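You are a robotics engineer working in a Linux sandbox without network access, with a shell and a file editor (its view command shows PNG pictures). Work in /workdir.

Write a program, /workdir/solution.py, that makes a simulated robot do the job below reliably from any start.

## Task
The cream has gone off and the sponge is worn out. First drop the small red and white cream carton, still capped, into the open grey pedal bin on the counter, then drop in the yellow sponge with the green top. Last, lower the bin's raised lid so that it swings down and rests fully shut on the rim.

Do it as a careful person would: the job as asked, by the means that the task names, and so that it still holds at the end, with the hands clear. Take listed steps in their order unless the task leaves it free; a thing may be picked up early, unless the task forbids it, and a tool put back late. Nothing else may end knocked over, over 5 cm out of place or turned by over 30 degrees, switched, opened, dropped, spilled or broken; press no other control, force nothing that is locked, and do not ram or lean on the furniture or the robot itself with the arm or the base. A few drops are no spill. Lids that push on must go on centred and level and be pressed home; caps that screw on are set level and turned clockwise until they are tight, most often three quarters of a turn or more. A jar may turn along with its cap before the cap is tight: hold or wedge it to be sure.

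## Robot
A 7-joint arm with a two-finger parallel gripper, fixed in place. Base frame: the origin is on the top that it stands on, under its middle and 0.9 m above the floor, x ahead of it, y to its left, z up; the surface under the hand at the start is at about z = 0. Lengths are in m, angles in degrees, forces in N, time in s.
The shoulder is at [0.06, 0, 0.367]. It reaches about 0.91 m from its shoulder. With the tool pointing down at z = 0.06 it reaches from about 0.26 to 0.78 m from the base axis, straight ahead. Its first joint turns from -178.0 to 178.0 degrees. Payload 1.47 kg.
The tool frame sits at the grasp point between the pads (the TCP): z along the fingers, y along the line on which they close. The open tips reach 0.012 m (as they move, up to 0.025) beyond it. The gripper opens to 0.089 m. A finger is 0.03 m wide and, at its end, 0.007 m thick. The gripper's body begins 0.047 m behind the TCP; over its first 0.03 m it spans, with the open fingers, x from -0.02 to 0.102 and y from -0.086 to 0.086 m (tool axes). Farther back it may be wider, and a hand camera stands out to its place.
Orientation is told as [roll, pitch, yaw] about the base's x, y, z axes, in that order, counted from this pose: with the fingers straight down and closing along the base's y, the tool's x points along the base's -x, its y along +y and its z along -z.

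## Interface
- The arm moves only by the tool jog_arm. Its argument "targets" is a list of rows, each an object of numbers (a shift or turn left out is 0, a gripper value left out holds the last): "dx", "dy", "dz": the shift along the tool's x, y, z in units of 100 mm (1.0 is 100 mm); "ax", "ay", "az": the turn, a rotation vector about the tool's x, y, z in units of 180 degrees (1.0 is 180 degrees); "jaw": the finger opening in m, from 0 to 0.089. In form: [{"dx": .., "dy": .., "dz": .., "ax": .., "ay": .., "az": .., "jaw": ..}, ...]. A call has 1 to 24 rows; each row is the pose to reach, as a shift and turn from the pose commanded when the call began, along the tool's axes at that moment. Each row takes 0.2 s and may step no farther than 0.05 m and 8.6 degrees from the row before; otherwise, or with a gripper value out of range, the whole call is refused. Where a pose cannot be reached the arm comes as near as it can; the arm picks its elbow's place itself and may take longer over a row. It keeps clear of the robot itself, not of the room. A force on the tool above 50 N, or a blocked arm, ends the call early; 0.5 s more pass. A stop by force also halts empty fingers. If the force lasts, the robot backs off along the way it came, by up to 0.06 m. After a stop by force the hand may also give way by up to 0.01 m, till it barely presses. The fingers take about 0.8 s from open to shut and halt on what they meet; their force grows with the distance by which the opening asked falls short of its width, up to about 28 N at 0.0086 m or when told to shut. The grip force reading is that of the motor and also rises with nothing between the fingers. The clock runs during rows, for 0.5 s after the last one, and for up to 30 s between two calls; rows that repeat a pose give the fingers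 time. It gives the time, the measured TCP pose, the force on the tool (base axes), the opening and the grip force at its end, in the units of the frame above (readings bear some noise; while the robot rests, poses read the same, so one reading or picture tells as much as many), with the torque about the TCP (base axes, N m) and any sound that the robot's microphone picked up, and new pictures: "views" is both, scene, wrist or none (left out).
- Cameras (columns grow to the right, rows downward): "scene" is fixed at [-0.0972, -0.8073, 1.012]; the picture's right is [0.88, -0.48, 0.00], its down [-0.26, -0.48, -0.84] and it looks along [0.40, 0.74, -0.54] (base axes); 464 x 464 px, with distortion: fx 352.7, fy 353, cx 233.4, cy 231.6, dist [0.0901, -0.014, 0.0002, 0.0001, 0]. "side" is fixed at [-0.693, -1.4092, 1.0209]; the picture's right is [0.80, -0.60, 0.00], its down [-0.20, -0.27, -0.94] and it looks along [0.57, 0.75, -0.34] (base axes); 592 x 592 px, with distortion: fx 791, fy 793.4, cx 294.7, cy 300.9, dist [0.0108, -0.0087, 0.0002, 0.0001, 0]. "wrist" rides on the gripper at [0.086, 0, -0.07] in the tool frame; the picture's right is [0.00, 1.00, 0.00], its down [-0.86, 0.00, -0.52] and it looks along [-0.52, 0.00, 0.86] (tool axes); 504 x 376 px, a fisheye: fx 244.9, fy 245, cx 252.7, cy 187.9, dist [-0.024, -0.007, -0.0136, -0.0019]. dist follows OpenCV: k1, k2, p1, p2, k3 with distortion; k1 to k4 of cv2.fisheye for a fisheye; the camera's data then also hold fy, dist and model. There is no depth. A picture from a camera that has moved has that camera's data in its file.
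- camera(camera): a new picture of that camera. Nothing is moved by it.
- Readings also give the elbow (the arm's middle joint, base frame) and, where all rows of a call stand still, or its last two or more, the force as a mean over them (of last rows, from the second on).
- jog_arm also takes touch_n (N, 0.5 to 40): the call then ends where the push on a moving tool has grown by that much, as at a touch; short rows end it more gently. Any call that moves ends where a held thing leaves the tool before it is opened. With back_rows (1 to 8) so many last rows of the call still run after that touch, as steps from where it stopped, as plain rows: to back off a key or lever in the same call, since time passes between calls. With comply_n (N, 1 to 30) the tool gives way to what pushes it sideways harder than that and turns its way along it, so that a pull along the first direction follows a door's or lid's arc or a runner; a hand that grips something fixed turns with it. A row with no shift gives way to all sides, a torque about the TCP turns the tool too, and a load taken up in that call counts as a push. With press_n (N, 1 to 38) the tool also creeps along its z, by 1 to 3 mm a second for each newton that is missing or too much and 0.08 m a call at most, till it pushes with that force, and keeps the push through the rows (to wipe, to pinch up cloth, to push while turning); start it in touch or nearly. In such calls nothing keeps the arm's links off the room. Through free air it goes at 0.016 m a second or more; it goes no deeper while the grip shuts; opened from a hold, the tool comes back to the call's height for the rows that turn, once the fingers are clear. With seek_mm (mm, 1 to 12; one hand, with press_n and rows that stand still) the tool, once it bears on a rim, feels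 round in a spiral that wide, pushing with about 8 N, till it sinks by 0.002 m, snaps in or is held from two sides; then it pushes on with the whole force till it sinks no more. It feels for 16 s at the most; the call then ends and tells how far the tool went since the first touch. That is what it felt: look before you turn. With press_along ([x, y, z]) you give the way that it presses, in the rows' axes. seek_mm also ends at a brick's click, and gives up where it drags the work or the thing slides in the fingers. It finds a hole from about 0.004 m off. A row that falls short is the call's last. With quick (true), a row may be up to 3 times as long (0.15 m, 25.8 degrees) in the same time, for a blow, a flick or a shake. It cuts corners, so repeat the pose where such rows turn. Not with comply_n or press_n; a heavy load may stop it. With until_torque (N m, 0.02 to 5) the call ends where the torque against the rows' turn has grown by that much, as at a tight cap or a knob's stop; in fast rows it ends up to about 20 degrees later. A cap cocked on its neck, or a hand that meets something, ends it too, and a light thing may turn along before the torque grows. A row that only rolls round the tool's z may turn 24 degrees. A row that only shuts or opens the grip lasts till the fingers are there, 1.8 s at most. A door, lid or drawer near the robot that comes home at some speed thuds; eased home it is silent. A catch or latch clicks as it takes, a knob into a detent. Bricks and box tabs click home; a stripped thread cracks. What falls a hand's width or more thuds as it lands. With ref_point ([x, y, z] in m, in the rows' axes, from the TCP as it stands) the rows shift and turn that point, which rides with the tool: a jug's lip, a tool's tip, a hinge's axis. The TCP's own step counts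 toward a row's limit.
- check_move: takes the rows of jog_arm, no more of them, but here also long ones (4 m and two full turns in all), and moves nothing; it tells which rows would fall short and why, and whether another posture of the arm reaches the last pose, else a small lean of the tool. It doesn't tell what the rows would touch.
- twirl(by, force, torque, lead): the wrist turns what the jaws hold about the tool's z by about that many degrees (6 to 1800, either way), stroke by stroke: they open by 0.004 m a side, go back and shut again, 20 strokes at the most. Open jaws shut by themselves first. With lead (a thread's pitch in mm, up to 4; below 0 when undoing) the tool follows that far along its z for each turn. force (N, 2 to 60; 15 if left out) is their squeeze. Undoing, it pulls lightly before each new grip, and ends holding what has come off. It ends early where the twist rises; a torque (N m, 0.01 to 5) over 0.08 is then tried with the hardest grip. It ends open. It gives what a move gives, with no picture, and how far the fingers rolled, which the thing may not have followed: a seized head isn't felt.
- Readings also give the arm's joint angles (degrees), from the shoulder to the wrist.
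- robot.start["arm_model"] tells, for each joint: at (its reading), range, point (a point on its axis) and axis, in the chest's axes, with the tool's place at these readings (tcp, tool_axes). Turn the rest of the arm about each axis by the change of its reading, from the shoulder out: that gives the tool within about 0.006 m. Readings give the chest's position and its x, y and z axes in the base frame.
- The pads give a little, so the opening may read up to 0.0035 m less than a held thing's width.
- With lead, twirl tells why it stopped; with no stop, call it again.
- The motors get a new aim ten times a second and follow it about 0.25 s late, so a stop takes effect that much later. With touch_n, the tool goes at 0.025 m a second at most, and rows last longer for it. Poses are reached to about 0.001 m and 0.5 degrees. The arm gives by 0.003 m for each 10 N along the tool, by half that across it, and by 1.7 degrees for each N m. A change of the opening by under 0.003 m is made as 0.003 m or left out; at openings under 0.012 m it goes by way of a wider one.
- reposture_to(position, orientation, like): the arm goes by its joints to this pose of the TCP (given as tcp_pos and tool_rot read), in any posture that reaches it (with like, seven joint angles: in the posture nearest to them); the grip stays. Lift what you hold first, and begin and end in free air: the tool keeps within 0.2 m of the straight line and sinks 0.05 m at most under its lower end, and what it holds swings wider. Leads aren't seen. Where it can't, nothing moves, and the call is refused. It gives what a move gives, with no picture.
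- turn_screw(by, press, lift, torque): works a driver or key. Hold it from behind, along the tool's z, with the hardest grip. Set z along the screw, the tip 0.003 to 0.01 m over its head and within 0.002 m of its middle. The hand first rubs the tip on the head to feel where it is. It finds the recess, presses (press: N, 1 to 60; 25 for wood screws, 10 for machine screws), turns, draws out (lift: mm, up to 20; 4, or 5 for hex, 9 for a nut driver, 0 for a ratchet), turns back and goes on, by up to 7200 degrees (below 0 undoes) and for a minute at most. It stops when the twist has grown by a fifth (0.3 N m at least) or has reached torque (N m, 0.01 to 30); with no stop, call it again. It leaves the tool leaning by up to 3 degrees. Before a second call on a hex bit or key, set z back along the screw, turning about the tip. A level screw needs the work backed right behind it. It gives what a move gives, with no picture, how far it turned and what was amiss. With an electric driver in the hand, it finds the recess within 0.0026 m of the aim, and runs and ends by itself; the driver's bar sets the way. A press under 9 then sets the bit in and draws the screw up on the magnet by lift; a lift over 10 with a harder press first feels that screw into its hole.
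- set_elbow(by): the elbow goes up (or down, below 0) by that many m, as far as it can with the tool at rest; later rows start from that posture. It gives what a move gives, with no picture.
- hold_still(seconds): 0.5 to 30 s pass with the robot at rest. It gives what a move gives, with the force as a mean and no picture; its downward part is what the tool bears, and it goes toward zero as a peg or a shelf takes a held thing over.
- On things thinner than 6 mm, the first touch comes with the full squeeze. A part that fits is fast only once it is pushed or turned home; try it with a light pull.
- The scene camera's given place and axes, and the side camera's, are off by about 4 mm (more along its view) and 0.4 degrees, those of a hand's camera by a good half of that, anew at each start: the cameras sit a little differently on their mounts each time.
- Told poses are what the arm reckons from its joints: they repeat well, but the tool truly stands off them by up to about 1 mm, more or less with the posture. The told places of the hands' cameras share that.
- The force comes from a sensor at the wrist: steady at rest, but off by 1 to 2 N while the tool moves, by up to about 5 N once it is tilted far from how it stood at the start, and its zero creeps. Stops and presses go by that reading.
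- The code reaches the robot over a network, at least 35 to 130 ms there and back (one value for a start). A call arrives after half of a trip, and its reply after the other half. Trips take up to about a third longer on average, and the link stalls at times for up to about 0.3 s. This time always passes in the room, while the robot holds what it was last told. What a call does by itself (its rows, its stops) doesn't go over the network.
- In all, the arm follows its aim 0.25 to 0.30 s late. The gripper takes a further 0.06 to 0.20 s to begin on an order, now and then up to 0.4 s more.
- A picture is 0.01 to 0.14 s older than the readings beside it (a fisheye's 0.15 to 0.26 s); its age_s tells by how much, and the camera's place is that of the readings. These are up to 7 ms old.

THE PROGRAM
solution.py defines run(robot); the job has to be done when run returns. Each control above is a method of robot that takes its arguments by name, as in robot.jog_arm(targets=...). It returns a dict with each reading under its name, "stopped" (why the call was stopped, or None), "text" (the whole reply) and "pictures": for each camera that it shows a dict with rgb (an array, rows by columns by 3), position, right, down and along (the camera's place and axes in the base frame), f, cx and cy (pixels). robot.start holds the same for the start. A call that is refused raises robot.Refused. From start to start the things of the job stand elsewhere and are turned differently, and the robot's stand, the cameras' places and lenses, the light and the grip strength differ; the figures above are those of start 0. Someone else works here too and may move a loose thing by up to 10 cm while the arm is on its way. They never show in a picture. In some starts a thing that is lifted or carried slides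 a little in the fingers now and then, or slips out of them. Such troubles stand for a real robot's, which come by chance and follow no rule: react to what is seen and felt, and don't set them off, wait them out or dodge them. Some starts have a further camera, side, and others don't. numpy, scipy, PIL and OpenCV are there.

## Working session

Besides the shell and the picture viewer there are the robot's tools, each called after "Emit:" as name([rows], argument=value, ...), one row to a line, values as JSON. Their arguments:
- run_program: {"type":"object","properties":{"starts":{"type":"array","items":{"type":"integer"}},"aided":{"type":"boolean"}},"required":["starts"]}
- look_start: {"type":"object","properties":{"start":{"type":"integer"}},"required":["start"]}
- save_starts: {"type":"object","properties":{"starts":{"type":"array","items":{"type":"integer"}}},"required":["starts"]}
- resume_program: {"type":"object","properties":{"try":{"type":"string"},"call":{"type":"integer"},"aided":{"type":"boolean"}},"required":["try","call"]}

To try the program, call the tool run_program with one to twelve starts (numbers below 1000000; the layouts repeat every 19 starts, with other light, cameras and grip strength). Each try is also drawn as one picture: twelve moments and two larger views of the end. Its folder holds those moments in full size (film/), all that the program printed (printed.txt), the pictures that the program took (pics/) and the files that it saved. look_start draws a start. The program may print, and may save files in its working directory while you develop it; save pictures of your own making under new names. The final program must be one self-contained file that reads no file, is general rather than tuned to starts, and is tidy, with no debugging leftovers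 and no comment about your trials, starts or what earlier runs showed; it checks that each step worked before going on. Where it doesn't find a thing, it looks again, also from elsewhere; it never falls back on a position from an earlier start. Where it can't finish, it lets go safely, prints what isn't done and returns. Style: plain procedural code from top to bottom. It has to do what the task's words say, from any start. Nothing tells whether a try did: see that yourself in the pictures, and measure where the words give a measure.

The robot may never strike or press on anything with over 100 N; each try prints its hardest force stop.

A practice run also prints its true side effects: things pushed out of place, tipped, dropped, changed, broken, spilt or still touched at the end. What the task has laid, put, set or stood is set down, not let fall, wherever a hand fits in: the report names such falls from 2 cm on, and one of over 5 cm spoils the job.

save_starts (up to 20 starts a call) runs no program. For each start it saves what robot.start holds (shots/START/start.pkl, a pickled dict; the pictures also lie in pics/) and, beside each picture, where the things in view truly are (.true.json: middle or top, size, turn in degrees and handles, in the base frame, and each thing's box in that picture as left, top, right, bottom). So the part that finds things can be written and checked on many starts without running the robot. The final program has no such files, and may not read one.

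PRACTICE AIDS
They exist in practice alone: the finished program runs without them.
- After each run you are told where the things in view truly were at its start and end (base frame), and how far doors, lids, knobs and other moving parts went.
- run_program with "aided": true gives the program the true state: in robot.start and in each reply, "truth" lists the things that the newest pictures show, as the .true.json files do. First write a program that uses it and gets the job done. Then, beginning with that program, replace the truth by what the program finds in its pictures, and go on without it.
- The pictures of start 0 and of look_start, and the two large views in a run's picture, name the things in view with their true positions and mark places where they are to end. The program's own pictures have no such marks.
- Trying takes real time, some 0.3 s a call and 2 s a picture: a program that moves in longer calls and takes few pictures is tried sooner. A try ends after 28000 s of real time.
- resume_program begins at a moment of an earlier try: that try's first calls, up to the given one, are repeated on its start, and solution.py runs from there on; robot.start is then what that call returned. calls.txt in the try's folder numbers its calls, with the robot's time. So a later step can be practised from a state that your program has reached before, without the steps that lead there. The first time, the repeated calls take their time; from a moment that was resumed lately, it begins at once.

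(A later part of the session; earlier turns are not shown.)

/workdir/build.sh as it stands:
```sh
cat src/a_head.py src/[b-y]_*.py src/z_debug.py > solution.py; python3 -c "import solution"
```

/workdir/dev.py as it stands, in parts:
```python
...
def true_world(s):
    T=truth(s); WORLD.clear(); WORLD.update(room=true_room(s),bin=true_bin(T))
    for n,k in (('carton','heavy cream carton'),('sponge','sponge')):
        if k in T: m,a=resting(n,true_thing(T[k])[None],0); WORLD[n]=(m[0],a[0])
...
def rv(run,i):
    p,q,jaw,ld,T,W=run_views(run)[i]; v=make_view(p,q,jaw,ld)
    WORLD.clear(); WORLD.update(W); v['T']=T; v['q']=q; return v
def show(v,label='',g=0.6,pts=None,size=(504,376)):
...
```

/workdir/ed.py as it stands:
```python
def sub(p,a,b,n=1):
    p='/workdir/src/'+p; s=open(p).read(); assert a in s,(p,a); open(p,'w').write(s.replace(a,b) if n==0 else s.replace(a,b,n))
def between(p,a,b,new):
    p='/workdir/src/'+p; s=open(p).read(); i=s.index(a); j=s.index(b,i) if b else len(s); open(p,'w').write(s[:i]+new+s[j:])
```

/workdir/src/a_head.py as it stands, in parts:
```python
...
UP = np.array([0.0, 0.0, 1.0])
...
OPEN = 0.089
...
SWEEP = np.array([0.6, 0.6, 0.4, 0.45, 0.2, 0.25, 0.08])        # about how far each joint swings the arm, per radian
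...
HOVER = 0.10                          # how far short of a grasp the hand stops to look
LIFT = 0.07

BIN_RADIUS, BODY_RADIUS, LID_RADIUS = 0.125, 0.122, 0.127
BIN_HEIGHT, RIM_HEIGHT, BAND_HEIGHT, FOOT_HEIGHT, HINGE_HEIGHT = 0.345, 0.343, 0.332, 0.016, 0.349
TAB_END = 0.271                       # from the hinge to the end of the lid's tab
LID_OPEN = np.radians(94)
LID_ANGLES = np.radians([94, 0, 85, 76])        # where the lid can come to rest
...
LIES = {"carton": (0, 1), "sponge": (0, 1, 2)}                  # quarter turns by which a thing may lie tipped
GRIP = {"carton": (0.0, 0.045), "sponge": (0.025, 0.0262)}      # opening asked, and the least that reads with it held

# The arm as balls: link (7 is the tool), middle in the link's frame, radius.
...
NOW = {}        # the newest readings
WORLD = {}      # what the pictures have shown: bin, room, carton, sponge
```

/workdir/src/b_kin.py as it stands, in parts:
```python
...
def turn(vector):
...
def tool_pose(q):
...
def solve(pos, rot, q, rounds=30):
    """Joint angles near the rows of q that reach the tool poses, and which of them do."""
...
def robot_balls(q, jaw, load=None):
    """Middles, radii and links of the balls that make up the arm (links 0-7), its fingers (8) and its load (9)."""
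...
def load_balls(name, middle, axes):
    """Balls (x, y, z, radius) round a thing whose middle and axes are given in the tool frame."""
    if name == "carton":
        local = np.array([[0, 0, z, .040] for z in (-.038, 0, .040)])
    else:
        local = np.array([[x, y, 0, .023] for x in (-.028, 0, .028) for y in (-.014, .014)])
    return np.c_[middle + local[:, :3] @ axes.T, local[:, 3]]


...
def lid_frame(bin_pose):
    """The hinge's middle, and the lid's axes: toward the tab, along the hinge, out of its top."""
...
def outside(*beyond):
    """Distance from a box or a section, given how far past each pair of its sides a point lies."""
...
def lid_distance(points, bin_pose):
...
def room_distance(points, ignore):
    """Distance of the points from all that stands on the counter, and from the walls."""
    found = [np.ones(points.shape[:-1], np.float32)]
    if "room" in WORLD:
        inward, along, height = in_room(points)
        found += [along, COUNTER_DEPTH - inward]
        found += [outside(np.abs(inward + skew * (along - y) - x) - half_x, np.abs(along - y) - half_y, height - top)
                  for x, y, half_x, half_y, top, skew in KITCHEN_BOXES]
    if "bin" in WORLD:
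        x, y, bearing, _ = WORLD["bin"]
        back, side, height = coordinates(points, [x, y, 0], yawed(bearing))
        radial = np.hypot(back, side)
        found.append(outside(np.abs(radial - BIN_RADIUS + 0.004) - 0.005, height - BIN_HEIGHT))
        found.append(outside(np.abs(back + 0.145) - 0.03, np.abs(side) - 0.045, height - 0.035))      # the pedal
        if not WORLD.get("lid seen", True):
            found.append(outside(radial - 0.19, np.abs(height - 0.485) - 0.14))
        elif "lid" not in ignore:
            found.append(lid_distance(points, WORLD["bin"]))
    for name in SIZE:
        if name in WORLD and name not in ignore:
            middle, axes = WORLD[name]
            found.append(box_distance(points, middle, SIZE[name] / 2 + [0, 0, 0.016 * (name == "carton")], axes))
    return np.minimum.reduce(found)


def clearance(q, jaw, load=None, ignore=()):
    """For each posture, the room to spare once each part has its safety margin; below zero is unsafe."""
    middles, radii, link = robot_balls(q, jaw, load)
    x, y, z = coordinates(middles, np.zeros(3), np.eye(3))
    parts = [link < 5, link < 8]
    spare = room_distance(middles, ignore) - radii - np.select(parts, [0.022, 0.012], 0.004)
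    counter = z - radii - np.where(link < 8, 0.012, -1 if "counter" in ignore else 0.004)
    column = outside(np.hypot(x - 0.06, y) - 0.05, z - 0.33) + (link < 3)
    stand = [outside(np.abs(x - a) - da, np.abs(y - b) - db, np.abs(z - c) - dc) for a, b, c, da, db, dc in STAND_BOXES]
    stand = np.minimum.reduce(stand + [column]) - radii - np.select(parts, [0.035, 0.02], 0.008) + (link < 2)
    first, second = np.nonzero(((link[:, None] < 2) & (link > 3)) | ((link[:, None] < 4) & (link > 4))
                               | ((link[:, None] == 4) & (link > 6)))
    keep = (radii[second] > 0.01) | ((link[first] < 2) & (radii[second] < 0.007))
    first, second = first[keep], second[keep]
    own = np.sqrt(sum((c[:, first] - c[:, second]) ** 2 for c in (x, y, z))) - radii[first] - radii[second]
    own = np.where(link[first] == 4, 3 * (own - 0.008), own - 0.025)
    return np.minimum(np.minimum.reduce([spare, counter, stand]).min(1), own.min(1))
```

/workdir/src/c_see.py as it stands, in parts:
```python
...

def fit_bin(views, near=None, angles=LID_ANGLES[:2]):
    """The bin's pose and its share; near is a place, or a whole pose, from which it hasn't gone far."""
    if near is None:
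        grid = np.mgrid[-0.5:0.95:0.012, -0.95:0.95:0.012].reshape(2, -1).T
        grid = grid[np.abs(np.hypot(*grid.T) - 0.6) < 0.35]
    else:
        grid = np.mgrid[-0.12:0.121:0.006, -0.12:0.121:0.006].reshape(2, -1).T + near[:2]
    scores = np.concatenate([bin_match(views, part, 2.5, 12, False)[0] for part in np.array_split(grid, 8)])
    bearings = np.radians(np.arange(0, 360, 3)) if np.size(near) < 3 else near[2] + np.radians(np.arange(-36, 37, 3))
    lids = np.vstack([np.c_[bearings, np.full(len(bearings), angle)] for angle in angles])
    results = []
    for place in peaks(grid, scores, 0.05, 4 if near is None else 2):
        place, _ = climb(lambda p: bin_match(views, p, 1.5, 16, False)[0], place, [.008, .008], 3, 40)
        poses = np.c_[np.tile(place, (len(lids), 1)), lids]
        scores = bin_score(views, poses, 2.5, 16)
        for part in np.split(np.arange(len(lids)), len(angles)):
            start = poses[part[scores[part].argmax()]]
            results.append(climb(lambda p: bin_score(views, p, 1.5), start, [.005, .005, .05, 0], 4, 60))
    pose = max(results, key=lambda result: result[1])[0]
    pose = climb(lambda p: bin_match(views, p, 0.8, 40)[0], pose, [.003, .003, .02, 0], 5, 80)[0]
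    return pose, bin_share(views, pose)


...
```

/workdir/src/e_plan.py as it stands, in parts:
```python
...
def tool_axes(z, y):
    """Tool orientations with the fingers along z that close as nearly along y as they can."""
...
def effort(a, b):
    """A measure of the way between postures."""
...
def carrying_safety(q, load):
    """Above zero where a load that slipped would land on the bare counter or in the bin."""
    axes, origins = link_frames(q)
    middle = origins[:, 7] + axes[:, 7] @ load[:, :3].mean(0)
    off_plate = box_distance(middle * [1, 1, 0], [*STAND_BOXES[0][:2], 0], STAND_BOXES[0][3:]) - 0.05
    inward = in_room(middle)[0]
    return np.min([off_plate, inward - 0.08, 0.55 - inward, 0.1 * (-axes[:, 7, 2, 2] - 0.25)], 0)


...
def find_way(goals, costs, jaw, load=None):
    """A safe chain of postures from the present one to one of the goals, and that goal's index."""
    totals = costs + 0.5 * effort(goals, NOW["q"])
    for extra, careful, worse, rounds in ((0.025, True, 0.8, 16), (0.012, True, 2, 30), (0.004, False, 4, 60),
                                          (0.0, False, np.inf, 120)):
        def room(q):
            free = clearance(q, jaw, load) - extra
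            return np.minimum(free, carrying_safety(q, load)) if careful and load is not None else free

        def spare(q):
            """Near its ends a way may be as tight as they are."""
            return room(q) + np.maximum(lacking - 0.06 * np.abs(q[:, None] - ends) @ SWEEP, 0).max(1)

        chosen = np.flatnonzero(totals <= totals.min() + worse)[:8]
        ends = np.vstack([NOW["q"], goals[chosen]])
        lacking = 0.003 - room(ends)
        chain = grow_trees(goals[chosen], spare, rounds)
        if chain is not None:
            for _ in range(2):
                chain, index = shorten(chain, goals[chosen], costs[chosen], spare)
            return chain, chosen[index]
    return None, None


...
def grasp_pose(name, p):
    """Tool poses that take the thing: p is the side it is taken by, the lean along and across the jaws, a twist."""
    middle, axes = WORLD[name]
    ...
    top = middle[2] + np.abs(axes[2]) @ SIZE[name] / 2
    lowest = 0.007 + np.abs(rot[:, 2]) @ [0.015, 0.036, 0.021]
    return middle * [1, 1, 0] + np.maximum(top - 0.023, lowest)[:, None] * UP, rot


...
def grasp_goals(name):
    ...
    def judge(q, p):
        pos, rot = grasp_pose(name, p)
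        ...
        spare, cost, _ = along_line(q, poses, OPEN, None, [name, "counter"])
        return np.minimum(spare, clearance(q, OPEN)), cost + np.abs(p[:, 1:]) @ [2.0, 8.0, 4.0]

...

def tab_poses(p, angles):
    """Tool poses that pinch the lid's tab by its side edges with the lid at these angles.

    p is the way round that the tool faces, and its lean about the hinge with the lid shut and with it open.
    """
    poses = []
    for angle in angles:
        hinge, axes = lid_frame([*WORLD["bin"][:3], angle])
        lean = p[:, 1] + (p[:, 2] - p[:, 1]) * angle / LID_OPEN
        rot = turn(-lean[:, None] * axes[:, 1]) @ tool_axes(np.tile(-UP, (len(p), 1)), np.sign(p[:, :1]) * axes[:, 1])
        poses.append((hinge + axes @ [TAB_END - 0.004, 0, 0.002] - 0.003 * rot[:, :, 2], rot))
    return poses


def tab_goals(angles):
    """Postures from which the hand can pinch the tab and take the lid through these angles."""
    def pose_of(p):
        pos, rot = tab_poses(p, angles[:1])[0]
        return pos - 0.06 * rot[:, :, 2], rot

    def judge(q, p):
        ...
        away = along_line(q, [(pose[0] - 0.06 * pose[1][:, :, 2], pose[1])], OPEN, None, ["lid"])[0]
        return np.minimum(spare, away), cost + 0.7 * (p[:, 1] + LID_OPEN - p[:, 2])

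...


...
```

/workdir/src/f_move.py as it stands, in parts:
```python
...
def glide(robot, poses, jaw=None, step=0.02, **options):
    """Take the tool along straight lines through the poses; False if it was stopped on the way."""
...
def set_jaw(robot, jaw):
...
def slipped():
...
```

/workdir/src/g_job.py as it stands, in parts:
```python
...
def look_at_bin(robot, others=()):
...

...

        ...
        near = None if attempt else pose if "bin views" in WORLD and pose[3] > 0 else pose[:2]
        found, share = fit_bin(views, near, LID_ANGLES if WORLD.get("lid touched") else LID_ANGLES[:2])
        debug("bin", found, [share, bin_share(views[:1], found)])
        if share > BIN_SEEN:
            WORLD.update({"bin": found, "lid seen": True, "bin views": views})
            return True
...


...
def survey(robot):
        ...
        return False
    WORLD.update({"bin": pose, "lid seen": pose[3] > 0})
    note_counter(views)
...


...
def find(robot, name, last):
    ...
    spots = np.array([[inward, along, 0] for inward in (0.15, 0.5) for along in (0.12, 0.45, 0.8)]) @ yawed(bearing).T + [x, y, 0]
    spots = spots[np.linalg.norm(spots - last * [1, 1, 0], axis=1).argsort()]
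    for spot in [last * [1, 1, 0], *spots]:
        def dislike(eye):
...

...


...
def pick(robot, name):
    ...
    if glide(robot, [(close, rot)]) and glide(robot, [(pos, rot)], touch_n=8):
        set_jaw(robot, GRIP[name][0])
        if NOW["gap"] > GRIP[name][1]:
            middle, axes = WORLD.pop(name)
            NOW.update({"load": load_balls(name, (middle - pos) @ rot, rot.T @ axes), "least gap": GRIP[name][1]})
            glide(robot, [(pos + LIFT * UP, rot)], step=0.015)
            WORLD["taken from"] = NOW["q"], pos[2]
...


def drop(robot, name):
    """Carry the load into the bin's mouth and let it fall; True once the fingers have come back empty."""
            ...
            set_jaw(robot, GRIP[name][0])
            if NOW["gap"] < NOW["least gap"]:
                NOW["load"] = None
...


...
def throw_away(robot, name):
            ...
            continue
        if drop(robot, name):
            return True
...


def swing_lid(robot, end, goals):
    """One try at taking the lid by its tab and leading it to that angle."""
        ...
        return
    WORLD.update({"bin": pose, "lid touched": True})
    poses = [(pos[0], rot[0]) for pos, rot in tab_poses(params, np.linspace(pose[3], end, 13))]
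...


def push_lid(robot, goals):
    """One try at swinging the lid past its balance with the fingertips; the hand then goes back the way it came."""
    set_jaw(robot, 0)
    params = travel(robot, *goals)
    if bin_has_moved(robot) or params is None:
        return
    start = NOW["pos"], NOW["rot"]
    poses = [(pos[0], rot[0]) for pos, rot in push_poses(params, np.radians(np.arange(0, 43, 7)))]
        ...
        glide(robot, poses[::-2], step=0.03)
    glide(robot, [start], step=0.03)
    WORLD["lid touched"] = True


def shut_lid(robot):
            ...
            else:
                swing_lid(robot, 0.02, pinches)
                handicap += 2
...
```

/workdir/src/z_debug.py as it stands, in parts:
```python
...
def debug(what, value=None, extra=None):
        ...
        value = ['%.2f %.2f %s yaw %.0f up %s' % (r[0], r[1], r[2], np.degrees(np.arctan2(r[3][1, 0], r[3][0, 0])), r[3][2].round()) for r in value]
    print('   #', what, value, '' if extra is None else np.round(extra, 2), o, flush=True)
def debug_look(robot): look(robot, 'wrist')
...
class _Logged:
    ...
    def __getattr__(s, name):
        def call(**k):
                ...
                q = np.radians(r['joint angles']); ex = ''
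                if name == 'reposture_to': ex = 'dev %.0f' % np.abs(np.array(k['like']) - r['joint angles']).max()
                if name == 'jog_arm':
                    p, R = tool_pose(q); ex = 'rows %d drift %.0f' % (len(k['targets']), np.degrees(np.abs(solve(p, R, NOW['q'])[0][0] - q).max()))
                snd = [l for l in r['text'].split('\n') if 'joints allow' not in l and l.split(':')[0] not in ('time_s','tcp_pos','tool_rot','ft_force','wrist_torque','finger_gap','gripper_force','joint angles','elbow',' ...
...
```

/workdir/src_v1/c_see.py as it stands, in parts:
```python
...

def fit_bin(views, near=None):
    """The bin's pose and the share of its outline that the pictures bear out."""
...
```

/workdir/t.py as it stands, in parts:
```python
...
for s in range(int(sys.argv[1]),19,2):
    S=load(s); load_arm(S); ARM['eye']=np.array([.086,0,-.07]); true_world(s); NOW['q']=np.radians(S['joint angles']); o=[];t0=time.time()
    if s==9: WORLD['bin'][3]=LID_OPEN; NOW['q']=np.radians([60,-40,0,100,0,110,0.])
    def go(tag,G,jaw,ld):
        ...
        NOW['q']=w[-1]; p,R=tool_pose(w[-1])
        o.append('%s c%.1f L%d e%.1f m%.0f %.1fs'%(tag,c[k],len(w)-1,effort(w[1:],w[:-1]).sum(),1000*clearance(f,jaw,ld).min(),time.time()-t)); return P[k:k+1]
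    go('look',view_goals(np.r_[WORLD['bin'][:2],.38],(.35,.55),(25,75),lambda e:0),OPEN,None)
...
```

```bash
cd /workdir; export OMP_NUM_THREADS=1 OPENBLAS_NUM_THREADS=1; python3 - <<'EOF'
from ed import *
# grip
sub('a_head.py',"""GRIP = {"carton": (0.0, 0.045), "sponge": (0.025, 0.0262)}      # opening asked, and the least that reads with it held
""","")
sub('a_head.py',"LIFT = 0.07\n","LIFT = 0.07\nEMPTY = 0.003                         # shut fingers that read less than this hold nothing\n")
sub('f_move.py','NOW["gap"] < NOW["least gap"]','NOW["gap"] < EMPTY')
sub('g_job.py',"""        set_jaw(robot, GRIP[name][0])
        if NOW["gap"] > GRIP[name][1]:
            middle, axes = WORLD.pop(name)
            NOW.update({"load": load_balls(name, (middle - pos) @ rot, rot.T @ axes), "least gap": GRIP[name][1]})
""","""        set_jaw(robot, 0)
        if NOW["gap"] > EMPTY:
            middle, axes = WORLD.pop(name)
            NOW["load"] = load_balls(name, (middle - pos) @ rot, rot.T @ axes)
""")
sub('g_job.py',"""            set_jaw(robot, GRIP[name][0])
            if NOW["gap"] < NOW["least gap"]:
""","""            set_jaw(robot, 0)
            if slipped():
""")
sub('g_job.py',"def drop(robot, name):","def drop(robot):"); sub('g_job.py',"if drop(robot, name):","if drop(robot):")
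sub('b_kin.py',"for z in (-.038, 0, .040)])","for z in (-.048, -.02, .01, .040)])")
# lid doubt
sub('b_kin.py',"""        if not WORLD.get("lid seen", True):
            found.append(outside(radial - 0.19, np.abs(height - 0.485) - 0.14))
""","""        if WORLD["lid"] == "unsure":
            found.append(outside(radial - 0.19, np.abs(height - 0.485) - 0.14))
        elif WORLD["lid"] == "swung":
            found += [lid_distance(points, [x, y, bearing, angle]) for angle in np.linspace(0, LID_OPEN, 8)]
""")
sub('g_job.py','{"bin": found, "lid seen": True, "bin views": views}','{"bin": found, "lid": "seen", "bin views": views}')
sub('g_job.py','{"bin": pose, "lid seen": pose[3] > 0}','{"bin": pose, "lid": "seen" if pose[3] > 0 else "unsure"}')
sub('g_job.py','fit_bin(views, near, LID_ANGLES if WORLD.get("lid touched") else LID_ANGLES[:2])','fit_bin(views, near)')
sub('c_see.py','def fit_bin(views, near=None, angles=LID_ANGLES[:2]):','def fit_bin(views, near=None):')
sub('c_see.py','''    if near is None:
        grid = np.mgrid[-0.5''','''    angles = LID_ANGLES if "lid touched" in WORLD else LID_ANGLES[:2]
    if near is None:
        grid = np.mgrid[-0.5''')
sub('g_job.py','''    glide(robot, [start], step=0.03)
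    WORLD["lid touched"] = True
''','''    glide(robot, [start], step=0.03)
    WORLD.update({"lid": "swung", "lid touched": True})
''')
between('g_job.py','''    WORLD.update({"bin": pose, "lid touched": True})''','def push_lid','''    WORLD["bin"] = pose
    poses = [(pos[0], rot[0]) for pos, rot in tab_poses(params, np.linspace(pose[3], end, 13))]
    pos, rot = poses[0]
    if np.linalg.norm(pos - 0.06 * rot[:, 2] - NOW["pos"]) > 0.025:
        return
    if glide(robot, [(pos - 0.04 * rot[:, 2], rot)]) and glide(robot, poses[:1], touch_n=3):
        debug_look(robot)
        set_jaw(robot, 0.05)
        if NOW["gap"] > 0.064 and not glide(robot, poses[1:], step=0.012) and NOW["gap"] < 0.064 and end > pose[3]:
            # The tab has slid out of the pinch and lies on the fingers, which can still lift it.
            reached = np.argmin([np.linalg.norm(place - NOW["pos"]) for place, _ in poses[:-1]])
            glide(robot, poses[reached + 1:], touch_n=6)
        debug_look(robot)
        set_jaw(robot, OPEN)
    glide(robot, [(NOW["pos"] - 0.06 * NOW["rot"][:, 2], NOW["rot"])])
    WORLD.update({"bin": np.array([*pose[:3], end]), "lid": "swung", "lid touched": True})


''')
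sub('g_job.py','swing_lid(robot, 0.02, pinches)','swing_lid(robot, 0.05, pinches)')
between('e_plan.py','def tab_poses','def tab_goals','''def tab_poses(p, angles):
    """Tool poses that pinch the lid's tab by its side edges with the lid at these angles.

    p is the way round that the tool faces, and its lean about the hinge with the lid shut and with it open.
    The tab widens toward the lid, so it is held, and turns, where it first passes the edge of the pads.
    """
    poses = []
    for angle in angles:
        hinge, axes = lid_frame([*WORLD["bin"][:3], angle])
        lean = p[:, 1] + (p[:, 2] - p[:, 1]) * angle / LID_OPEN
        rot = turn(-lean[:, None] * axes[:, 1]) @ tool_axes(np.tile(-UP, (len(p), 1)), np.sign(p[:, :1]) * axes[:, 1])
        if not poses:
            inward = -axes[:, 0] @ rot
            pivot = 0.003 * UP + inward / (np.abs(inward) / [0.015, 1, 0.008]).max(1, keepdims=True)
        poses.append((hinge + axes @ [TAB_END - 0.017, 0, 0.002] - np.einsum("nij,nj->ni", rot, pivot), rot))
    return poses


''')
sub('e_plan.py','cost + 0.7 * (p[:, 1] + LID_OPEN - p[:, 2])','cost + 1.2 * (p[:, 1] + LID_OPEN - p[:, 2])')
sub('g_job.py','''    spots = spots[np.linalg.norm(spots - last * [1, 1, 0], axis=1).argsort()]
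''','''    spots = spots[np.linalg.norm(spots, axis=1) > 0.2]
    spots = spots[np.linalg.norm(spots - last * [1, 1, 0], axis=1).argsort()]
''')
sub('e_plan.py','lowest = 0.007 + np.abs(rot[:, 2]) @ [0.015, 0.036, 0.021]','lowest = 0.003 + np.abs(rot[:, 2]) @ [0.015, 0.025, 0.025]')
sub('e_plan.py','cost + np.abs(p[:, 1:]) @ [2.0, 8.0, 4.0]','cost + np.abs(p[:, 1:]) @ [3.0, 8.0, 3.0]')
sub('z_debug.py',"""ex = 'dev %.0f' % np.abs(np.array(k['like']) - r['joint angles']).max()""","""
                    sh = 1000 * np.linalg.norm(np.subtract(*robot_balls(np.radians([k['like'], r['joint angles']]), OPEN)[0]), axis=1).max()
                    ex = 'dev %.0f' % sh + (' SWIVEL %s -> %s' % (np.round(k['like']), np.round(r['joint angles'])) if sh > 25 else '')""")
sub('z_debug.py',"""p, R = tool_pose(q); ex = 'rows %d drift %.0f' % (len(k['targets']), np.degrees(np.abs(solve(p, R, NOW['q'])[0][0] - q).max()))""",
"""p, R = tool_pose(q); ex = 'rows %d drift %.0f' % (len(k['targets']), 1000 * np.linalg.norm(np.subtract(*robot_balls(np.array([solve(p, R, NOW['q'])[0][0], q]), OPEN)[0]), axis=1).max())""")
sub('z_debug.py',"np.round(extra, 2), o","np.round(extra, 2), o")
EOF
sed -i "s/WORLD.update(room=true_room(s),bin=true_bin(T))/WORLD.update(room=true_room(s),bin=true_bin(T),lid='seen')/; s/WORLD.clear(); WORLD.update(W);/WORLD.clear(); WORLD.update(W); WORLD.setdefault('lid','seen');/" dev.py
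sh build.sh; (timeout 400 python3 t.py 0 > o0.txt 2>&1 &  timeout 400 python3 t.py 1 > o1.txt 2>&1; wait); cat o0.txt o1.txt | sort -n | cut -c1-220
```

```text
              ~~~~~~~~~~^^^^^^^^^^^^^^^^^^^^^^^^^^^^^^^^^^^^^^^^^^^^^^^^^^^^^^^^^^
              ~~~~~~~~~~^^^^^^^^^^^^^^^^^^^^^^^^^^^^^^^^^^^^^^^^^^^^^^^^^^^^^^^^^^
    go('look',view_goals(np.r_[WORLD['bin'][:2],.38],(.35,.55),(25,75),lambda e:0),OPEN,None)
    go('look',view_goals(np.r_[WORLD['bin'][:2],.38],(.35,.55),(25,75),lambda e:0),OPEN,None)
  File "/workdir/t.py", line 13, in <module>
  File "/workdir/t.py", line 13, in <module>
  File "<string>", line 666, in search
  File "<string>", line 666, in search
  File "<string>", line 807, in view_goals
  File "<string>", line 807, in view_goals
  File "<string>", line 808, in <lambda>
  File "<string>", line 808, in <lambda>
KeyError: 'load'
KeyError: 'load'
Traceback (most recent call last):
Traceback (most recent call last):
```

```bash
cd /workdir; export OMP_NUM_THREADS=1 OPENBLAS_NUM_THREADS=1; sed -i "s/o=\[\];t0=time.time()/o=[];t0=time.time(); NOW['load']=None/" t.py; python3 - <<'EOF'
s=open('/workdir/t.py').read()
s=s.replace("o.append('%s c%.1f L%d e%.1f m%.0f %.1fs'%(tag,c[k],len(w)-1,effort(w[1:],w[:-1]).sum(),1000*clearance(f,jaw,ld).min(),time.time()-t))","o.append('%s c%.1f L%d m%.0f%s'%(tag,c[k],len(w)-1,1000*clearance(f,jaw,ld).min(),str(np.degrees(P[k,1:]).round().astype(int)) if tag in('ca','sp') and c[k]>.5 else ''))")
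open('/workdir/t.py','w').write(s)
EOF
(timeout 500 python3 t.py 0 > o0.txt 2>&1 &  timeout 500 python3 t.py 1 > o1.txt 2>&1; wait); cat o0.txt o1.txt | sort -n | cut -c1-220
```

```text
0 look c0.3 L1 m30|ca c2.0 L2 m34[-23   0   3]|drop c-1.1 L4 m15|sp c0.8 L2 m28[-4  0  1]|drop c-0.1 L3 m33|push c0.0 L2 m27 t 12
1 look c0.2 L1 m75|ca c2.0 L1 m27[-22  -1   4]|drop c-1.8 L3 m4|sp c0.2 L4 m26|drop c-0.1 L3 m26|push c-0.1 L3 m35 t 12
2 look c0.3 L1 m21|ca c1.3 L5 m12[-6  3 -2]|drop c-1.2 L4 m13|sp c0.3 L2 m30|drop c-0.3 L3 m27|push c0.4 L2 m28 t 15
3 look c0.4 L1 m61|ca c1.5 L1 m43[-16   0   0]|drop c-0.2 L3 m27|sp c3.7 L2 m27[-35   0  18]|drop c1.0 L2 m31|push c0.2 L2 m27 t 13
4 look c0.5 L1 m-15|ca c0.1 L2 m31|drop c-0.6 L3 m27|sp c0.2 L3 m32|drop c-0.4 L4 m28|push c-0.2 L2 m28 t 12
5 look c0.3 L1 m67|ca c0.2 L1 m28|drop c-0.4 L3 m26|sp c0.3 L3 m28|drop c-0.1 L3 m25|push c-0.1 L2 m32 t 12
6 look c0.3 L1 m94|ca c0.2 L1 m46|drop c-1.4 L3 m28|sp c2.8 L4 m16[ -1   9 -13]|drop c-0.4 L5 m13|push c-0.0 L3 m25 t 13
7 look c0.2 L1 m58|ca c2.8 L1 m26[-6  0  8]|drop c-1.9 L3 m-3|sp c0.4 L1 m48|drop c-1.0 L3 m33|push c1.4 L4 m30 t 12
8 look c0.2 L1 m87|ca c0.1 L1 m48|drop c-1.9 L3 m26|sp c0.2 L3 m26|drop c-1.0 L3 m28|push c0.1 L2 m33 t 11
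9 look c0.2 L1 m17|ca c1.7 L3 m30[-21   0   0]|drop c-1.7 L4 m16|sp c5.6 L3 m26[-25  11 -20]|drop c-1.0 L3 m10|push c0.4 L2 m27 t 13
10 look c0.3 L1 m70|ca c0.1 L2 m35|drop c-1.6 L2 m25|sp c0.9 L2 m25[-1  0  1]|drop c-0.9 L3 m16|push c0.4 L2 m25 t 11
11 look c0.3 L1 m91|ca c0.1 L1 m36|drop c-0.4 L2 m36|sp c0.4 L4 m35|drop c-0.1 L5 m27|push c-0.0 L2 m33 t 10
12 look c0.6 L1 m-21|ca c0.1 L1 m46|drop c0.6 L3 m10|sp c0.9 L4 m10[0 0 0]|drop c1.3 L3 m14|push c-0.2 L2 m8 t 13
13 look c0.3 L1 m86|ca c1.3 L1 m34[18  1  0]|drop c-1.9 L3 m22|sp c0.4 L3 m27|drop c-0.6 L4 m25|push c-0.1 L2 m41 t 13
14 look c0.3 L1 m96|ca c0.1 L1 m31|drop c-1.7 L3 m30|sp c0.6 L2 m28[-7  0  0]|drop c-1.0 L3 m33|push c2.0 L2 m28 t 11
15 look c0.4 L1 m76|ca c0.2 L1 m48|drop c-0.7 L2 m37|sp c0.3 L2 m38|drop c-0.4 L3 m38|push c0.0 L2 m31 t 13
16 look c0.3 L1 m-22|ca c0.2 L1 m28|drop c-1.2 L2 m36|sp c0.2 L2 m29|drop c-0.7 L3 m31|push c5.9 L2 m29 t 11
17 look c0.2 L1 m101|ca c2.0 L2 m37[4 2 5]|drop c-1.9 L5 m-3|sp c0.2 L2 m25|drop c-0.9 L2 m23|push c1.5 L3 m31 t 14
18 look c0.3 L1 m-18|ca c0.1 L2 m33|drop c-1.6 L3 m25|sp c0.4 L2 m26|drop c-1.0 L2 m27|push c0.1 L2 m32 t 11
```

```bash
cd /workdir; export OMP_NUM_THREADS=1 OPENBLAS_NUM_THREADS=1; python3 - <<'EOF'
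from ed import *
sub('b_kin.py','''def clearance(q, jaw, load=None, ignore=()):
    """For each posture, the room to spare once each part has its safety margin; below zero is unsafe."""
''','''def margins(q, jaw, load=None, ignore=()):
    """For each posture, the room to spare toward the kitchen, the counter's top, the stand and the arm itself."""
''')
sub('b_kin.py','''    return np.minimum(np.minimum.reduce([spare, counter, stand]).min(1), own.min(1))
''','''    return np.stack([part.min(1) for part in (spare, counter, stand, own)], 1)


def clearance(q, jaw, load=None, ignore=()):
    """The least room to spare once each part has its safety margin; below zero is unsafe."""
    return margins(q, jaw, load, ignore).min(1)
''')
between('e_plan.py','        def room(q):','        chosen = np.flatnonzero','''        def room(q):
            free = margins(q, jaw, load) - extra
            return np.c_[free, carrying_safety(q, load)] if careful and load is not None else free

        def spare(q):
            """Near its ends a way may be as tight as they are."""
            allowed = lacking - 0.06 * (np.abs(q[:, None] - ends) @ SWEEP)[..., None]
            return (room(q) + np.maximum(allowed, 0).max(1)).min(1)

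''')
sub('e_plan.py','return np.min([off_plate, inward - 0.08, 0.55 - inward, 0.1 * (-axes[:, 7, 2, 2] - 0.25)], 0)','return np.c_[off_plate, inward - 0.08, 0.55 - inward, 0.1 * (-axes[:, 7, 2, 2] - 0.25)]')
sub('e_plan.py','"""Above zero where a load that slipped would land on the bare counter or in the bin."""','"""Measures that are all above zero where a load that slipped would land on the bare counter or in the bin."""')
EOF
sh build.sh; (timeout 500 python3 t.py 0 > o0.txt 2>&1 &  timeout 500 python3 t.py 1 > o1.txt 2>&1; wait); cat o0.txt o1.txt | sort -n | cut -c1-220
```

```text
0 look c0.3 L1 m30|ca c2.0 L2 m34[-23   0   3]|drop c-1.1 L4 m15|sp c0.8 L2 m28[-4  0  1]|drop c-0.1 L3 m33|push c0.0 L2 m27 t 13
1 look c0.2 L1 m75|ca c2.0 L1 m27[-22  -1   4]|drop c-1.5 L4 m4|sp c0.4 L3 m31|drop c-0.5 L4 m28|push c-0.1 L3 m28 t 13
2 look c0.3 L1 m21|ca c1.3 L5 m12[-6  3 -2]|drop c-1.2 L4 m13|sp c0.3 L2 m30|drop c-0.3 L3 m27|push c0.4 L2 m28 t 17
3 look c0.4 L1 m79|ca c1.6 L1 m43[-16   0  -3]|drop c-0.2 L3 m26|sp c3.5 L2 m28[-30   0  20]|drop c0.6 L3 m27|push c0.2 L2 m27 t 12
4 look c0.5 L1 m-15|ca c0.1 L2 m31|drop c-0.6 L3 m27|sp c0.2 L3 m32|drop c-0.4 L4 m28|push c-0.2 L2 m28 t 14
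5 look c0.3 L1 m70|ca c0.2 L1 m27|drop c-0.3 L2 m26|sp c0.2 L3 m31|drop c0.1 L4 m47|push c0.1 L2 m31 t 14
6 look c0.3 L1 m94|ca c0.2 L1 m46|drop c-1.4 L3 m28|sp c2.8 L4 m16[ -1   9 -13]|drop c-0.4 L5 m13|push c-0.0 L3 m25 t 16
7 look c0.2 L1 m89|ca c2.9 L1 m45[-6 -1  9]|drop c-1.6 L4 m-3|sp c0.2 L2 m28|drop c-0.8 L3 m26|push c0.8 L3 m24 t 13
8 look c0.2 L1 m87|ca c0.1 L1 m48|drop c-1.9 L3 m26|sp c0.2 L3 m26|drop c-1.0 L3 m28|push c0.1 L2 m33 t 13
9 look c0.3 L1 m17|ca c1.7 L2 m30[-23   0   0]|drop c-1.7 L4 m20|sp c6.2 L2 m10[-8 11 10]|drop c-0.8 L3 m10|push c-0.1 L2 m27 t 15
10 look c0.3 L1 m70|ca c0.1 L2 m35|drop c-1.6 L2 m25|sp c0.9 L2 m25[-1  0  1]|drop c-0.9 L3 m16|push c0.4 L2 m25 t 15
11 look c0.3 L1 m97|ca c0.1 L1 m30|drop c-0.5 L2 m28|sp c0.4 L3 m27|drop c-0.2 L3 m28|push c-0.0 L2 m29 t 13
12 look c0.8 L2 m-21|ca c0.1 L1 m43|drop c0.9 L3 m23|sp c1.0 L3 m21[1 0 1]|drop c1.2 L4 m14|push c0.1 L2 m8 t 19
13 look c0.3 L1 m77|ca c1.3 L1 m36[19  0  2]|drop c-1.6 L3 m22|sp c0.3 L3 m30|drop c-0.9 L3 m30|push c0.0 L2 m26 t 19
14 look c0.2 L1 m67|ca c0.2 L1 m34|drop c-1.8 L3 m26|sp c0.5 L3 m26[ 0  1 -1]|drop c-0.8 L4 m26|push c2.0 L3 m35 t 13
15 look c0.4 L1 m76|ca c0.1 L1 m48|drop c-1.1 L2 m37|sp c0.2 L3 m26|drop c-0.5 L3 m28|push c0.1 L3 m27 t 15
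16 look c0.3 L1 m-22|ca c0.1 L1 m28|drop c-1.6 L3 m30|sp c0.1 L2 m31|drop c-0.8 L3 m26|push c7.3 L2 m22 t 11
17 look c0.2 L1 m96|ca c2.0 L2 m27[4 2 5]|drop c-1.8 L4 m-3|sp c0.2 L2 m32|drop c-0.9 L2 m33|push c2.0 L3 m12 t 14
18 look c0.3 L1 m-18|ca c0.2 L1 m28|drop c-1.4 L4 m27|sp c0.3 L1 m28|drop c-0.9 L3 m25|push c0.1 L2 m28 t 11
```

Emit:
run_program(starts=[9,28,22,25,35,19,20,24,27,29,30,31], aided=true)

```text
start 9: the program ran to its end; ended at 202 s after 86 calls; force stops 0; side effects: none; picture: runs/009_start9/film.png
truly, at the start (base frame, m): heavy cream carton middle [0.223, 0.252, 0.067], turned -158.0 degrees; pedal bin middle [0.382, -0.013, 0.173], turned 43.0 degrees; sponge middle [0.216, -0.128, 0.016]; pedal bin lid middle [0.382, -0.013, 0.363], turned to -0.0 degrees (shut 0.0, open 94.0)
truly, at the end (base frame, m): pedal bin middle [0.38, -0.009, 0.173], turned 44.0 degrees; pedal bin lid middle [0.381, -0.01, 0.363], turned to -0.0 degrees (shut 0.0, open 94.0)
truly, parts that move: pedal bin lid turns from 0 (shut) to 94 (open) degrees: -0 at the start, -0 to 94 on the way, -0 at the end; kitchen scale tare button slides from 0 (shut) to 2 (open) mm: -0 at the start, -0 to -0 on the way, -0 at the end; dial turns from 0 (shut) to 355 (open) degrees: 0 at the start, 0 to 0 on the way, 0 at the end; pedal turns from 0 (shut) to 6 (open) degrees: -0 at the start, -0 to -0 on the way, -0 at the end
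.88 [ 0.219 -0.126  0.016] yaw 141 up [0. 0. 1.]'] 0.5 err [3. 1. 0.] yaw 
57 jog t137/337 [ 0.219 -0.156  0.1  ] F [0 0 0] gap 0.0888/0 rows 2 drift 19 cl 0.023 
58 jog t141/346 [ 0.219 -0.127  0.036] F [-1 -1  1] gap 0.0888/0 rows 4 drift 9 cl 0.002 
59 jog t144/362 [ 0.219 -0.128  0.038] F [-3 -3 14] gap 0.0261/18 rows 3 drift 0 cl 0.014 
60 jog t146/375 [ 0.218 -0.126  0.103] F [0 0 0] gap 0.0063/17 rows 5 drift 15 cl 0.024 
61 rep t149/395 [ 0.26  -0.178  0.144] F [0 0 0] gap 0.0075/13 dev 3 cl 0.045 
62 rep t151/403 [ 0.305 -0.205  0.294] F [0 0 0] gap 0.0072/13 dev 2 cl 0.033 
63 rep t152/410 [ 0.31  -0.197  0.448] F [0 0 0] gap 0.0072/13 dev 7 cl 0.065 
64 rep t154/419 [ 0.39  -0.024  0.428] F [0 0 0] gap 0.0072/13 dev 1 cl 0.039 
65 cam wrist pic 18 94.0
66 cam scene pic 19 94.0
   # bin [ 0.376 -0.012  2.318  1.641] [0.77 0.61] err [-4. -3.] -1.2
67 jog t160/449 [ 0.39  -0.024  0.315] F [ 0 -1  0] gap 0.0072/13 rows 6 drift 1 cl 0.028 
68 jog t163/457 [ 0.39  -0.024  0.315] F [0 0 0] gap 0.0888/0 rows 3 drift 0 cl 0.026 
69 jog t164/460 [ 0.389 -0.023  0.428] F [0 0 0] gap 0.0888/0 rows 4 drift 2 cl 0.037 
70 cam wrist pic 20 94.0
71 jog t166/465 [ 0.389 -0.024  0.428] F [0 0 0] gap 0.0000/16 rows 3 drift 0 cl 0.038 
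72 cam scene pic 21 94.0
73 rep t169/470 [ 0.276 -0.216  0.553] F [0 0 0] gap 0.0000/16 dev 4 cl 0.052 
74 cam wrist pic 22 94.0
   # bin [ 0.382 -0.001  2.355  1.641] [0.66 0.78] err [2. 8.] 1.0
   # costs [np.float64(0.0017551775370956424), np.float64(2.3529274140925667)]  
75 jog t179/491 [ 0.276 -0.216  0.553] F [0 0 1] gap 0.0000/17 rows 3 drift 0 cl 0.053 
76 rep t183/497 [0.28  0.048 0.679] F [0 0 0] gap 0.0000/17 dev 9 cl 0.040 
77 rep t185/499 [0.224 0.134 0.673] F [0 0 0] gap 0.0000/17 dev 11 cl 0.027 
78 cam wrist pic 23 94.0
79 cam scene pic 24 94.0
   # bin [ 0.383 -0.016  2.338  1.641] [0.65 0.25] err [ 3. -7.] -0.0
80 jog t190/508 [0.23  0.131 0.602] F [0 0 0] gap 0.0000/17 rows 4 drift 0 cl 0.024 
81 jog t195/519 [0.355 0.006 0.594] F [0 0 0] gap 0.0000/17 rows 24 drift 8 cl 0.071 
82 jog t198/524 [0.23  0.132 0.604] F [0 0 0] gap 0.0000/16 rows 10 drift 1 cl 0.025  heard: thud
83 jog t199/526 [0.224 0.133 0.673] F [0 0 0] gap 0.0000/17 rows 3 drift 2 cl 0.028 
84 cam scene pic 25 -0.0
85 rep t201/531 [ 0.326 -0.029  0.684] F [0 0 0] gap 0.0000/17 dev 1 cl 0.056 
86 cam wrist pic 26 -0.0
   # bin [ 0.386 -0.014  2.329  0.   ] [0.83 1.1 ] err [ 6. -5.] -0.5
The carton and the sponge are in the bin and its lid is shut.

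start 28: the program ran to its end; ended at 189 s after 85 calls; force stops 0; side effects: none; picture: runs/009_start28/film.png
truly, at the start (base frame, m): heavy cream carton middle [0.223, 0.252, 0.067], turned -158.0 degrees; pedal bin middle [0.382, -0.013, 0.173], turned 43.0 degrees; sponge middle [0.216, -0.128, 0.016]; pedal bin lid middle [0.382, -0.013, 0.363], turned to -0.0 degrees (shut 0.0, open 94.0)
truly, at the end (base frame, m): heavy cream carton middle [0.37, -0.067, 0.089], turned 176.0 degrees; pedal bin middle [0.38, -0.011, 0.173], turned 44.0 degrees; sponge middle [0.299, -0.013, 0.057]; pedal bin lid middle [0.38, -0.011, 0.363], turned to -0.0 degrees (shut 0.0, open 94.0)
truly, parts that move: pedal bin lid turns from 0 (shut) to 94 (open) degrees: -0 at the start, -0 to 94 on the way, -0 at the end; pedal turns from 0 (shut) to 6 (open) degrees: -0 at the start, -0 to -0 on the way, -0 at the end; kitchen scale tare button slides from 0 (shut) to 2 (open) mm: -0 at the start, -0 to -0 on the way, -0 at the end; dial turns from 0 (shut) to 355 (open) degrees: 0 at the start, 0 to 0 on the way, 0 at the end
0.34 ] F [0 0 0] gap 0.0888/0 dev 3 cl 0.029 
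57 rep t129/266 [ 0.215 -0.168  0.127] F [0 0 0] gap 0.0888/0 dev 3 cl 0.031 
58 cam wrist pic 16 94.0
   # sponge ['5.11 1.00 [ 0.209 -0.126  0.016] yaw 138 up [0. 0. 1.]', '4.29 0.84 [ 0.214 -0.13   0.016] yaw -18 up [0. 0. 1.]'] 0.5 err [-7.  2.  0.] yaw 
59 jog t131/271 [ 0.207 -0.155  0.1  ] F [0 0 0] gap 0.0888/0 rows 2 drift 1 cl 0.024 
60 jog t134/277 [ 0.209 -0.126  0.036] F [0 0 0] gap 0.0888/0 rows 4 drift 16 cl 0.001 
61 jog t137/290 [ 0.209 -0.126  0.038] F [ 0 -1 11] gap 0.0244/21 rows 3 drift 1 cl 0.003 
62 jog t139/302 [ 0.209 -0.126  0.103] F [0 0 0] gap 0.0080/24 rows 5 drift 21 cl 0.024 
63 rep t142/327 [ 0.317 -0.236  0.445] F [0 0 0] gap 0.0069/20 dev 3 cl 0.048 
64 rep t144/343 [ 0.38  -0.015  0.429] F [0 0 0] gap 0.0069/20 dev 2 cl 0.049 
65 cam wrist pic 17 94.0
66 cam scene pic 18 94.0
   # bin [ 0.377 -0.006  2.342  1.641] [0.63 0.4 ] err [-3.  5.] 0.2
67 jog t150/385 [ 0.38  -0.015  0.331] F [0 0 0] gap 0.0069/20 rows 5 drift 2 cl 0.028 
68 jog t152/392 [ 0.38  -0.015  0.331] F [0 0 0] gap 0.0888/0 rows 3 drift 0 cl 0.028  heard: thud
69 jog t154/395 [ 0.38  -0.015  0.429] F [0 0 0] gap 0.0888/0 rows 4 drift 2 cl 0.049 
70 cam wrist pic 19 94.0
71 jog t156/400 [ 0.38  -0.015  0.428] F [0 0 0] gap 0.0000/20 rows 3 drift 0 cl 0.049 
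72 cam scene pic 20 94.0
73 rep t160/407 [ 0.32  -0.145  0.649] F [0 0 0] gap 0.0000/20 dev 3 cl 0.067 
74 cam wrist pic 21 94.0
   # bin [ 0.383 -0.011  2.319  1.641] [0.72 0.83] err [ 3. -0.] -1.1
   # costs [np.float64(0.01311591864707981), np.float64(2.4887468858941553)]  
75 jog t170/428 [ 0.32  -0.145  0.649] F [0 0 0] gap 0.0000/19 rows 3 drift 0 cl 0.067 
76 rep t172/431 [0.268 0.14  0.68 ] F [0 0 0] gap 0.0000/20 dev 2 cl 0.031 
77 cam wrist pic 22 94.0
78 cam scene pic 23 94.0
   # bin [ 0.386 -0.009  2.328  1.641] [0.55 0.44] err [6. 2.] -0.6
79 jog t176/442 [0.259 0.14  0.611] F [0 0 0] gap 0.0000/19 rows 4 drift 1 cl 0.021 
80 jog t182/452 [0.382 0.007 0.597] F [0 0 0] gap 0.0000/19 rows 24 drift 7 cl 0.066  heard: thud
81 jog t185/456 [0.259 0.141 0.61 ] F [0 0 0] gap 0.0000/20 rows 10 drift 12 cl 0.021 
82 jog t186/458 [0.269 0.139 0.681] F [0 0 0] gap 0.0000/20 rows 3 drift 1 cl 0.028 
83 cam scene pic 24 -0.0
84 rep t188/463 [ 0.304 -0.153  0.66 ] F [0 0 0] gap 0.0000/19 dev 4 cl 0.077 
85 cam wrist pic 25 -0.0
   # bin [ 0.385 -0.011  2.319  0.   ] [0.84 0.86] err [ 5. -0.] -1.2
The carton and the sponge are in the bin and its lid is shut.

start 22: the program ran to its end; ended at 20 s after 5 calls; force stops 0; side effects: none; picture: runs/009_start22/film.png
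truly, at the start (base frame, m): heavy cream carton middle [0.147, -0.205, 0.067], turned 153.0 degrees; pedal bin middle [0.198, -0.588, 0.173], turned 12.0 degrees; sponge middle [0.023, -0.212, 0.016]; pedal bin lid middle [0.167, -0.443, 0.474], turned to 94.0 degrees (shut 0.0, open 94.0); lid middle [0.6, -0.246, 0.357], turned -82.0 degrees; cinnamon jar middle [0.6, -0.246, 0.312], turned -82.0 degrees; lid middle [0.612, -0.305, 0.357], turned -82.0 degrees
truly, at the end (base frame, m): heavy cream carton middle [0.147, -0.205, 0.067], turned 153.0 degrees; pedal bin middle [0.198, -0.588, 0.173], turned 12.0 degrees; sponge middle [0.023, -0.212, 0.016]; pedal bin lid middle [0.167, -0.443, 0.474], turned to 94.0 degrees (shut 0.0, open 94.0); lid middle [0.147, -0.205, 0.131], turned 153.0 degrees; cinnamon stick middle [0.508, -0.221, 0.027], turned 106.0 degrees; small basket middle [0.509, -0.233, 0.033], turned -90.0 degrees; cinnamon stick middle [0.51, -0.229, 0.023], turned 111.0 degrees; slow cooker cord middle [0.438, -0.425, 0.01]; cinnamon stick middle [0.513, -0.238, 0.024], turned 114.0 degrees; cinnamon stick middle [0.518, -0.245, 0.029], turned 115.0 degrees; slow cooker dial middle [0.203, 0.15, 0.043], turned to 0.0 degrees (shut 0.0, open 180.0); stoneware crock middle [0.35, 0.15, 0.109], turned -90.0 degrees; slow cooker middle [0.349, 0.15, 0.083], turned -90.0 degrees; cinnamon jar middle [0.6, -0.246, 0.312], turned -82.0 degrees
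truly, parts that move: pedal bin lid turns from 0 (shut) to 94 (open) degrees: 94 at the start, 94 to 94 on the way, 94 at the end; dial turns from 0 (shut) to 355 (open) degrees: 0 at the start, 0 to 0 on the way, 0 at the end; slow cooker dial turns from 0 (shut) to 180 (open) degrees: 0 at the start, 0 to 0 on the way, 0 at the end
   # bin [ 0.193 -0.593  1.783  1.641] 0.69 err [-5. -5.] 0.2
   # room [-0.136 -0.814  0.009]  
   # carton ['3.61 0.73 [ 0.144 -0.209  0.059] yaw 62 up [0. 0. 1.]', '0.08 0.03 [ 0.538 -0.055  0.059] yaw 33 up [0. 0. 1.]'] 0.2 err [-3. -4. -8.] yaw 153.0
   # sponge ['2.20 0.74 [ 0.022 -0.218  0.016] yaw 8 up [0. 0. 1.]', '1.86 0.66 [ 0.021 -0.212  0.016] yaw 33 up [0. 0. 1.]'] 0.2 err [-1. -6.  0.] yaw 
1 rep t10/35 [ 0.336 -0.434  0.607] F [0 0 0] gap 0.0888/0 dev 4 cl 0.060 
2 cam wrist pic 3 94.0
   # bin [ 0.193 -0.59   1.766  1.641] [0.62 0.61] err [-5. -2.] -0.8
   # room [-0.135 -0.812  0.01 ]  
   # carton ['4.44 0.70 [ 0.145 -0.209  0.059] yaw 62 up [0. 0. 1.]', '4.33 0.69 [ 0.145 -0.208  0.059] yaw 52 up [0. 0. 1.]'] 0.2 err [-2. -4. -8.] yaw 153.0
   # sponge ['3.23 0.76 [ 0.023 -0.218  0.016] yaw 8 up [0. 0. 1.]', '2.76 0.67 [ 0.02  -0.218  0.016] yaw 29 up [0. 0. 1.]'] 0.2 err [ 0. -6.  0.] yaw 
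3 rep t18/52 [ 0.419 -0.336  0.473] F [0 0 0] gap 0.0888/0 dev 1 cl 0.034 
4 rep t20/55 [ 0.172 -0.224  0.19 ] F [0 0 0] gap 0.0888/0 dev 1 cl 0.041 
5 cam wrist pic 4 94.0
   # carton ['2.26 0.46 [ 0.142 -0.203  0.059] yaw 61 up [0. 0. 1.]', '2.13 0.42 [ 0.149 -0.206  0.059] yaw 66 up [0. 0. 1.]'] 0.5 err [-5.  2. -8.] yaw 153.0
Not done: drop the carton into the bin, drop the sponge into the bin, shut the lid

start 25: the program ran to its end; ended at 129 s after 57 calls; force stops 0; side effects: none; picture: runs/009_start25/film.png
truly, at the start (base frame, m): heavy cream carton middle [0.247, -0.213, 0.067], turned -148.0 degrees; pedal bin middle [0.25, -0.5, 0.173], turned 90.0 degrees; sponge middle [0.067, -0.586, 0.016]; pedal bin lid middle [0.102, -0.5, 0.474], turned to 94.0 degrees (shut 0.0, open 94.0); lid middle [0.6, -0.196, 0.357], turned -82.0 degrees; cinnamon jar middle [0.6, -0.196, 0.312], turned -82.0 degrees
truly, at the end (base frame, m): pedal bin middle [0.25, -0.5, 0.173], turned 90.0 degrees; pedal bin lid middle [0.251, -0.5, 0.363], turned to -0.0 degrees (shut 0.0, open 94.0)
truly, parts that move: pedal bin lid turns from 0 (shut) to 94 (open) degrees: 94 at the start, -0 to 94 on the way, -0 at the end; dial turns from 0 (shut) to 355 (open) degrees: 0 at the start, 0 to 0 on the way, 0 at the end; pedal turns from 0 (shut) to 6 (open) degrees: -0 at the start, -0 to -0 on the way, -0 at the end; kitchen scale tare button slides from 0 (shut) to 2 (open) mm: -0 at the start, -0 to -0 on the way, -0 at the end
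8 [ 0.069 -0.584  0.016] yaw 93 up [0. 0. 1.]'] 0.5 err [2. 2. 0.] yaw 
28 jog t67/149 [ 0.06  -0.589  0.101] F [0 0 0] gap 0.0889/0 rows 2 drift 2 cl 0.023 
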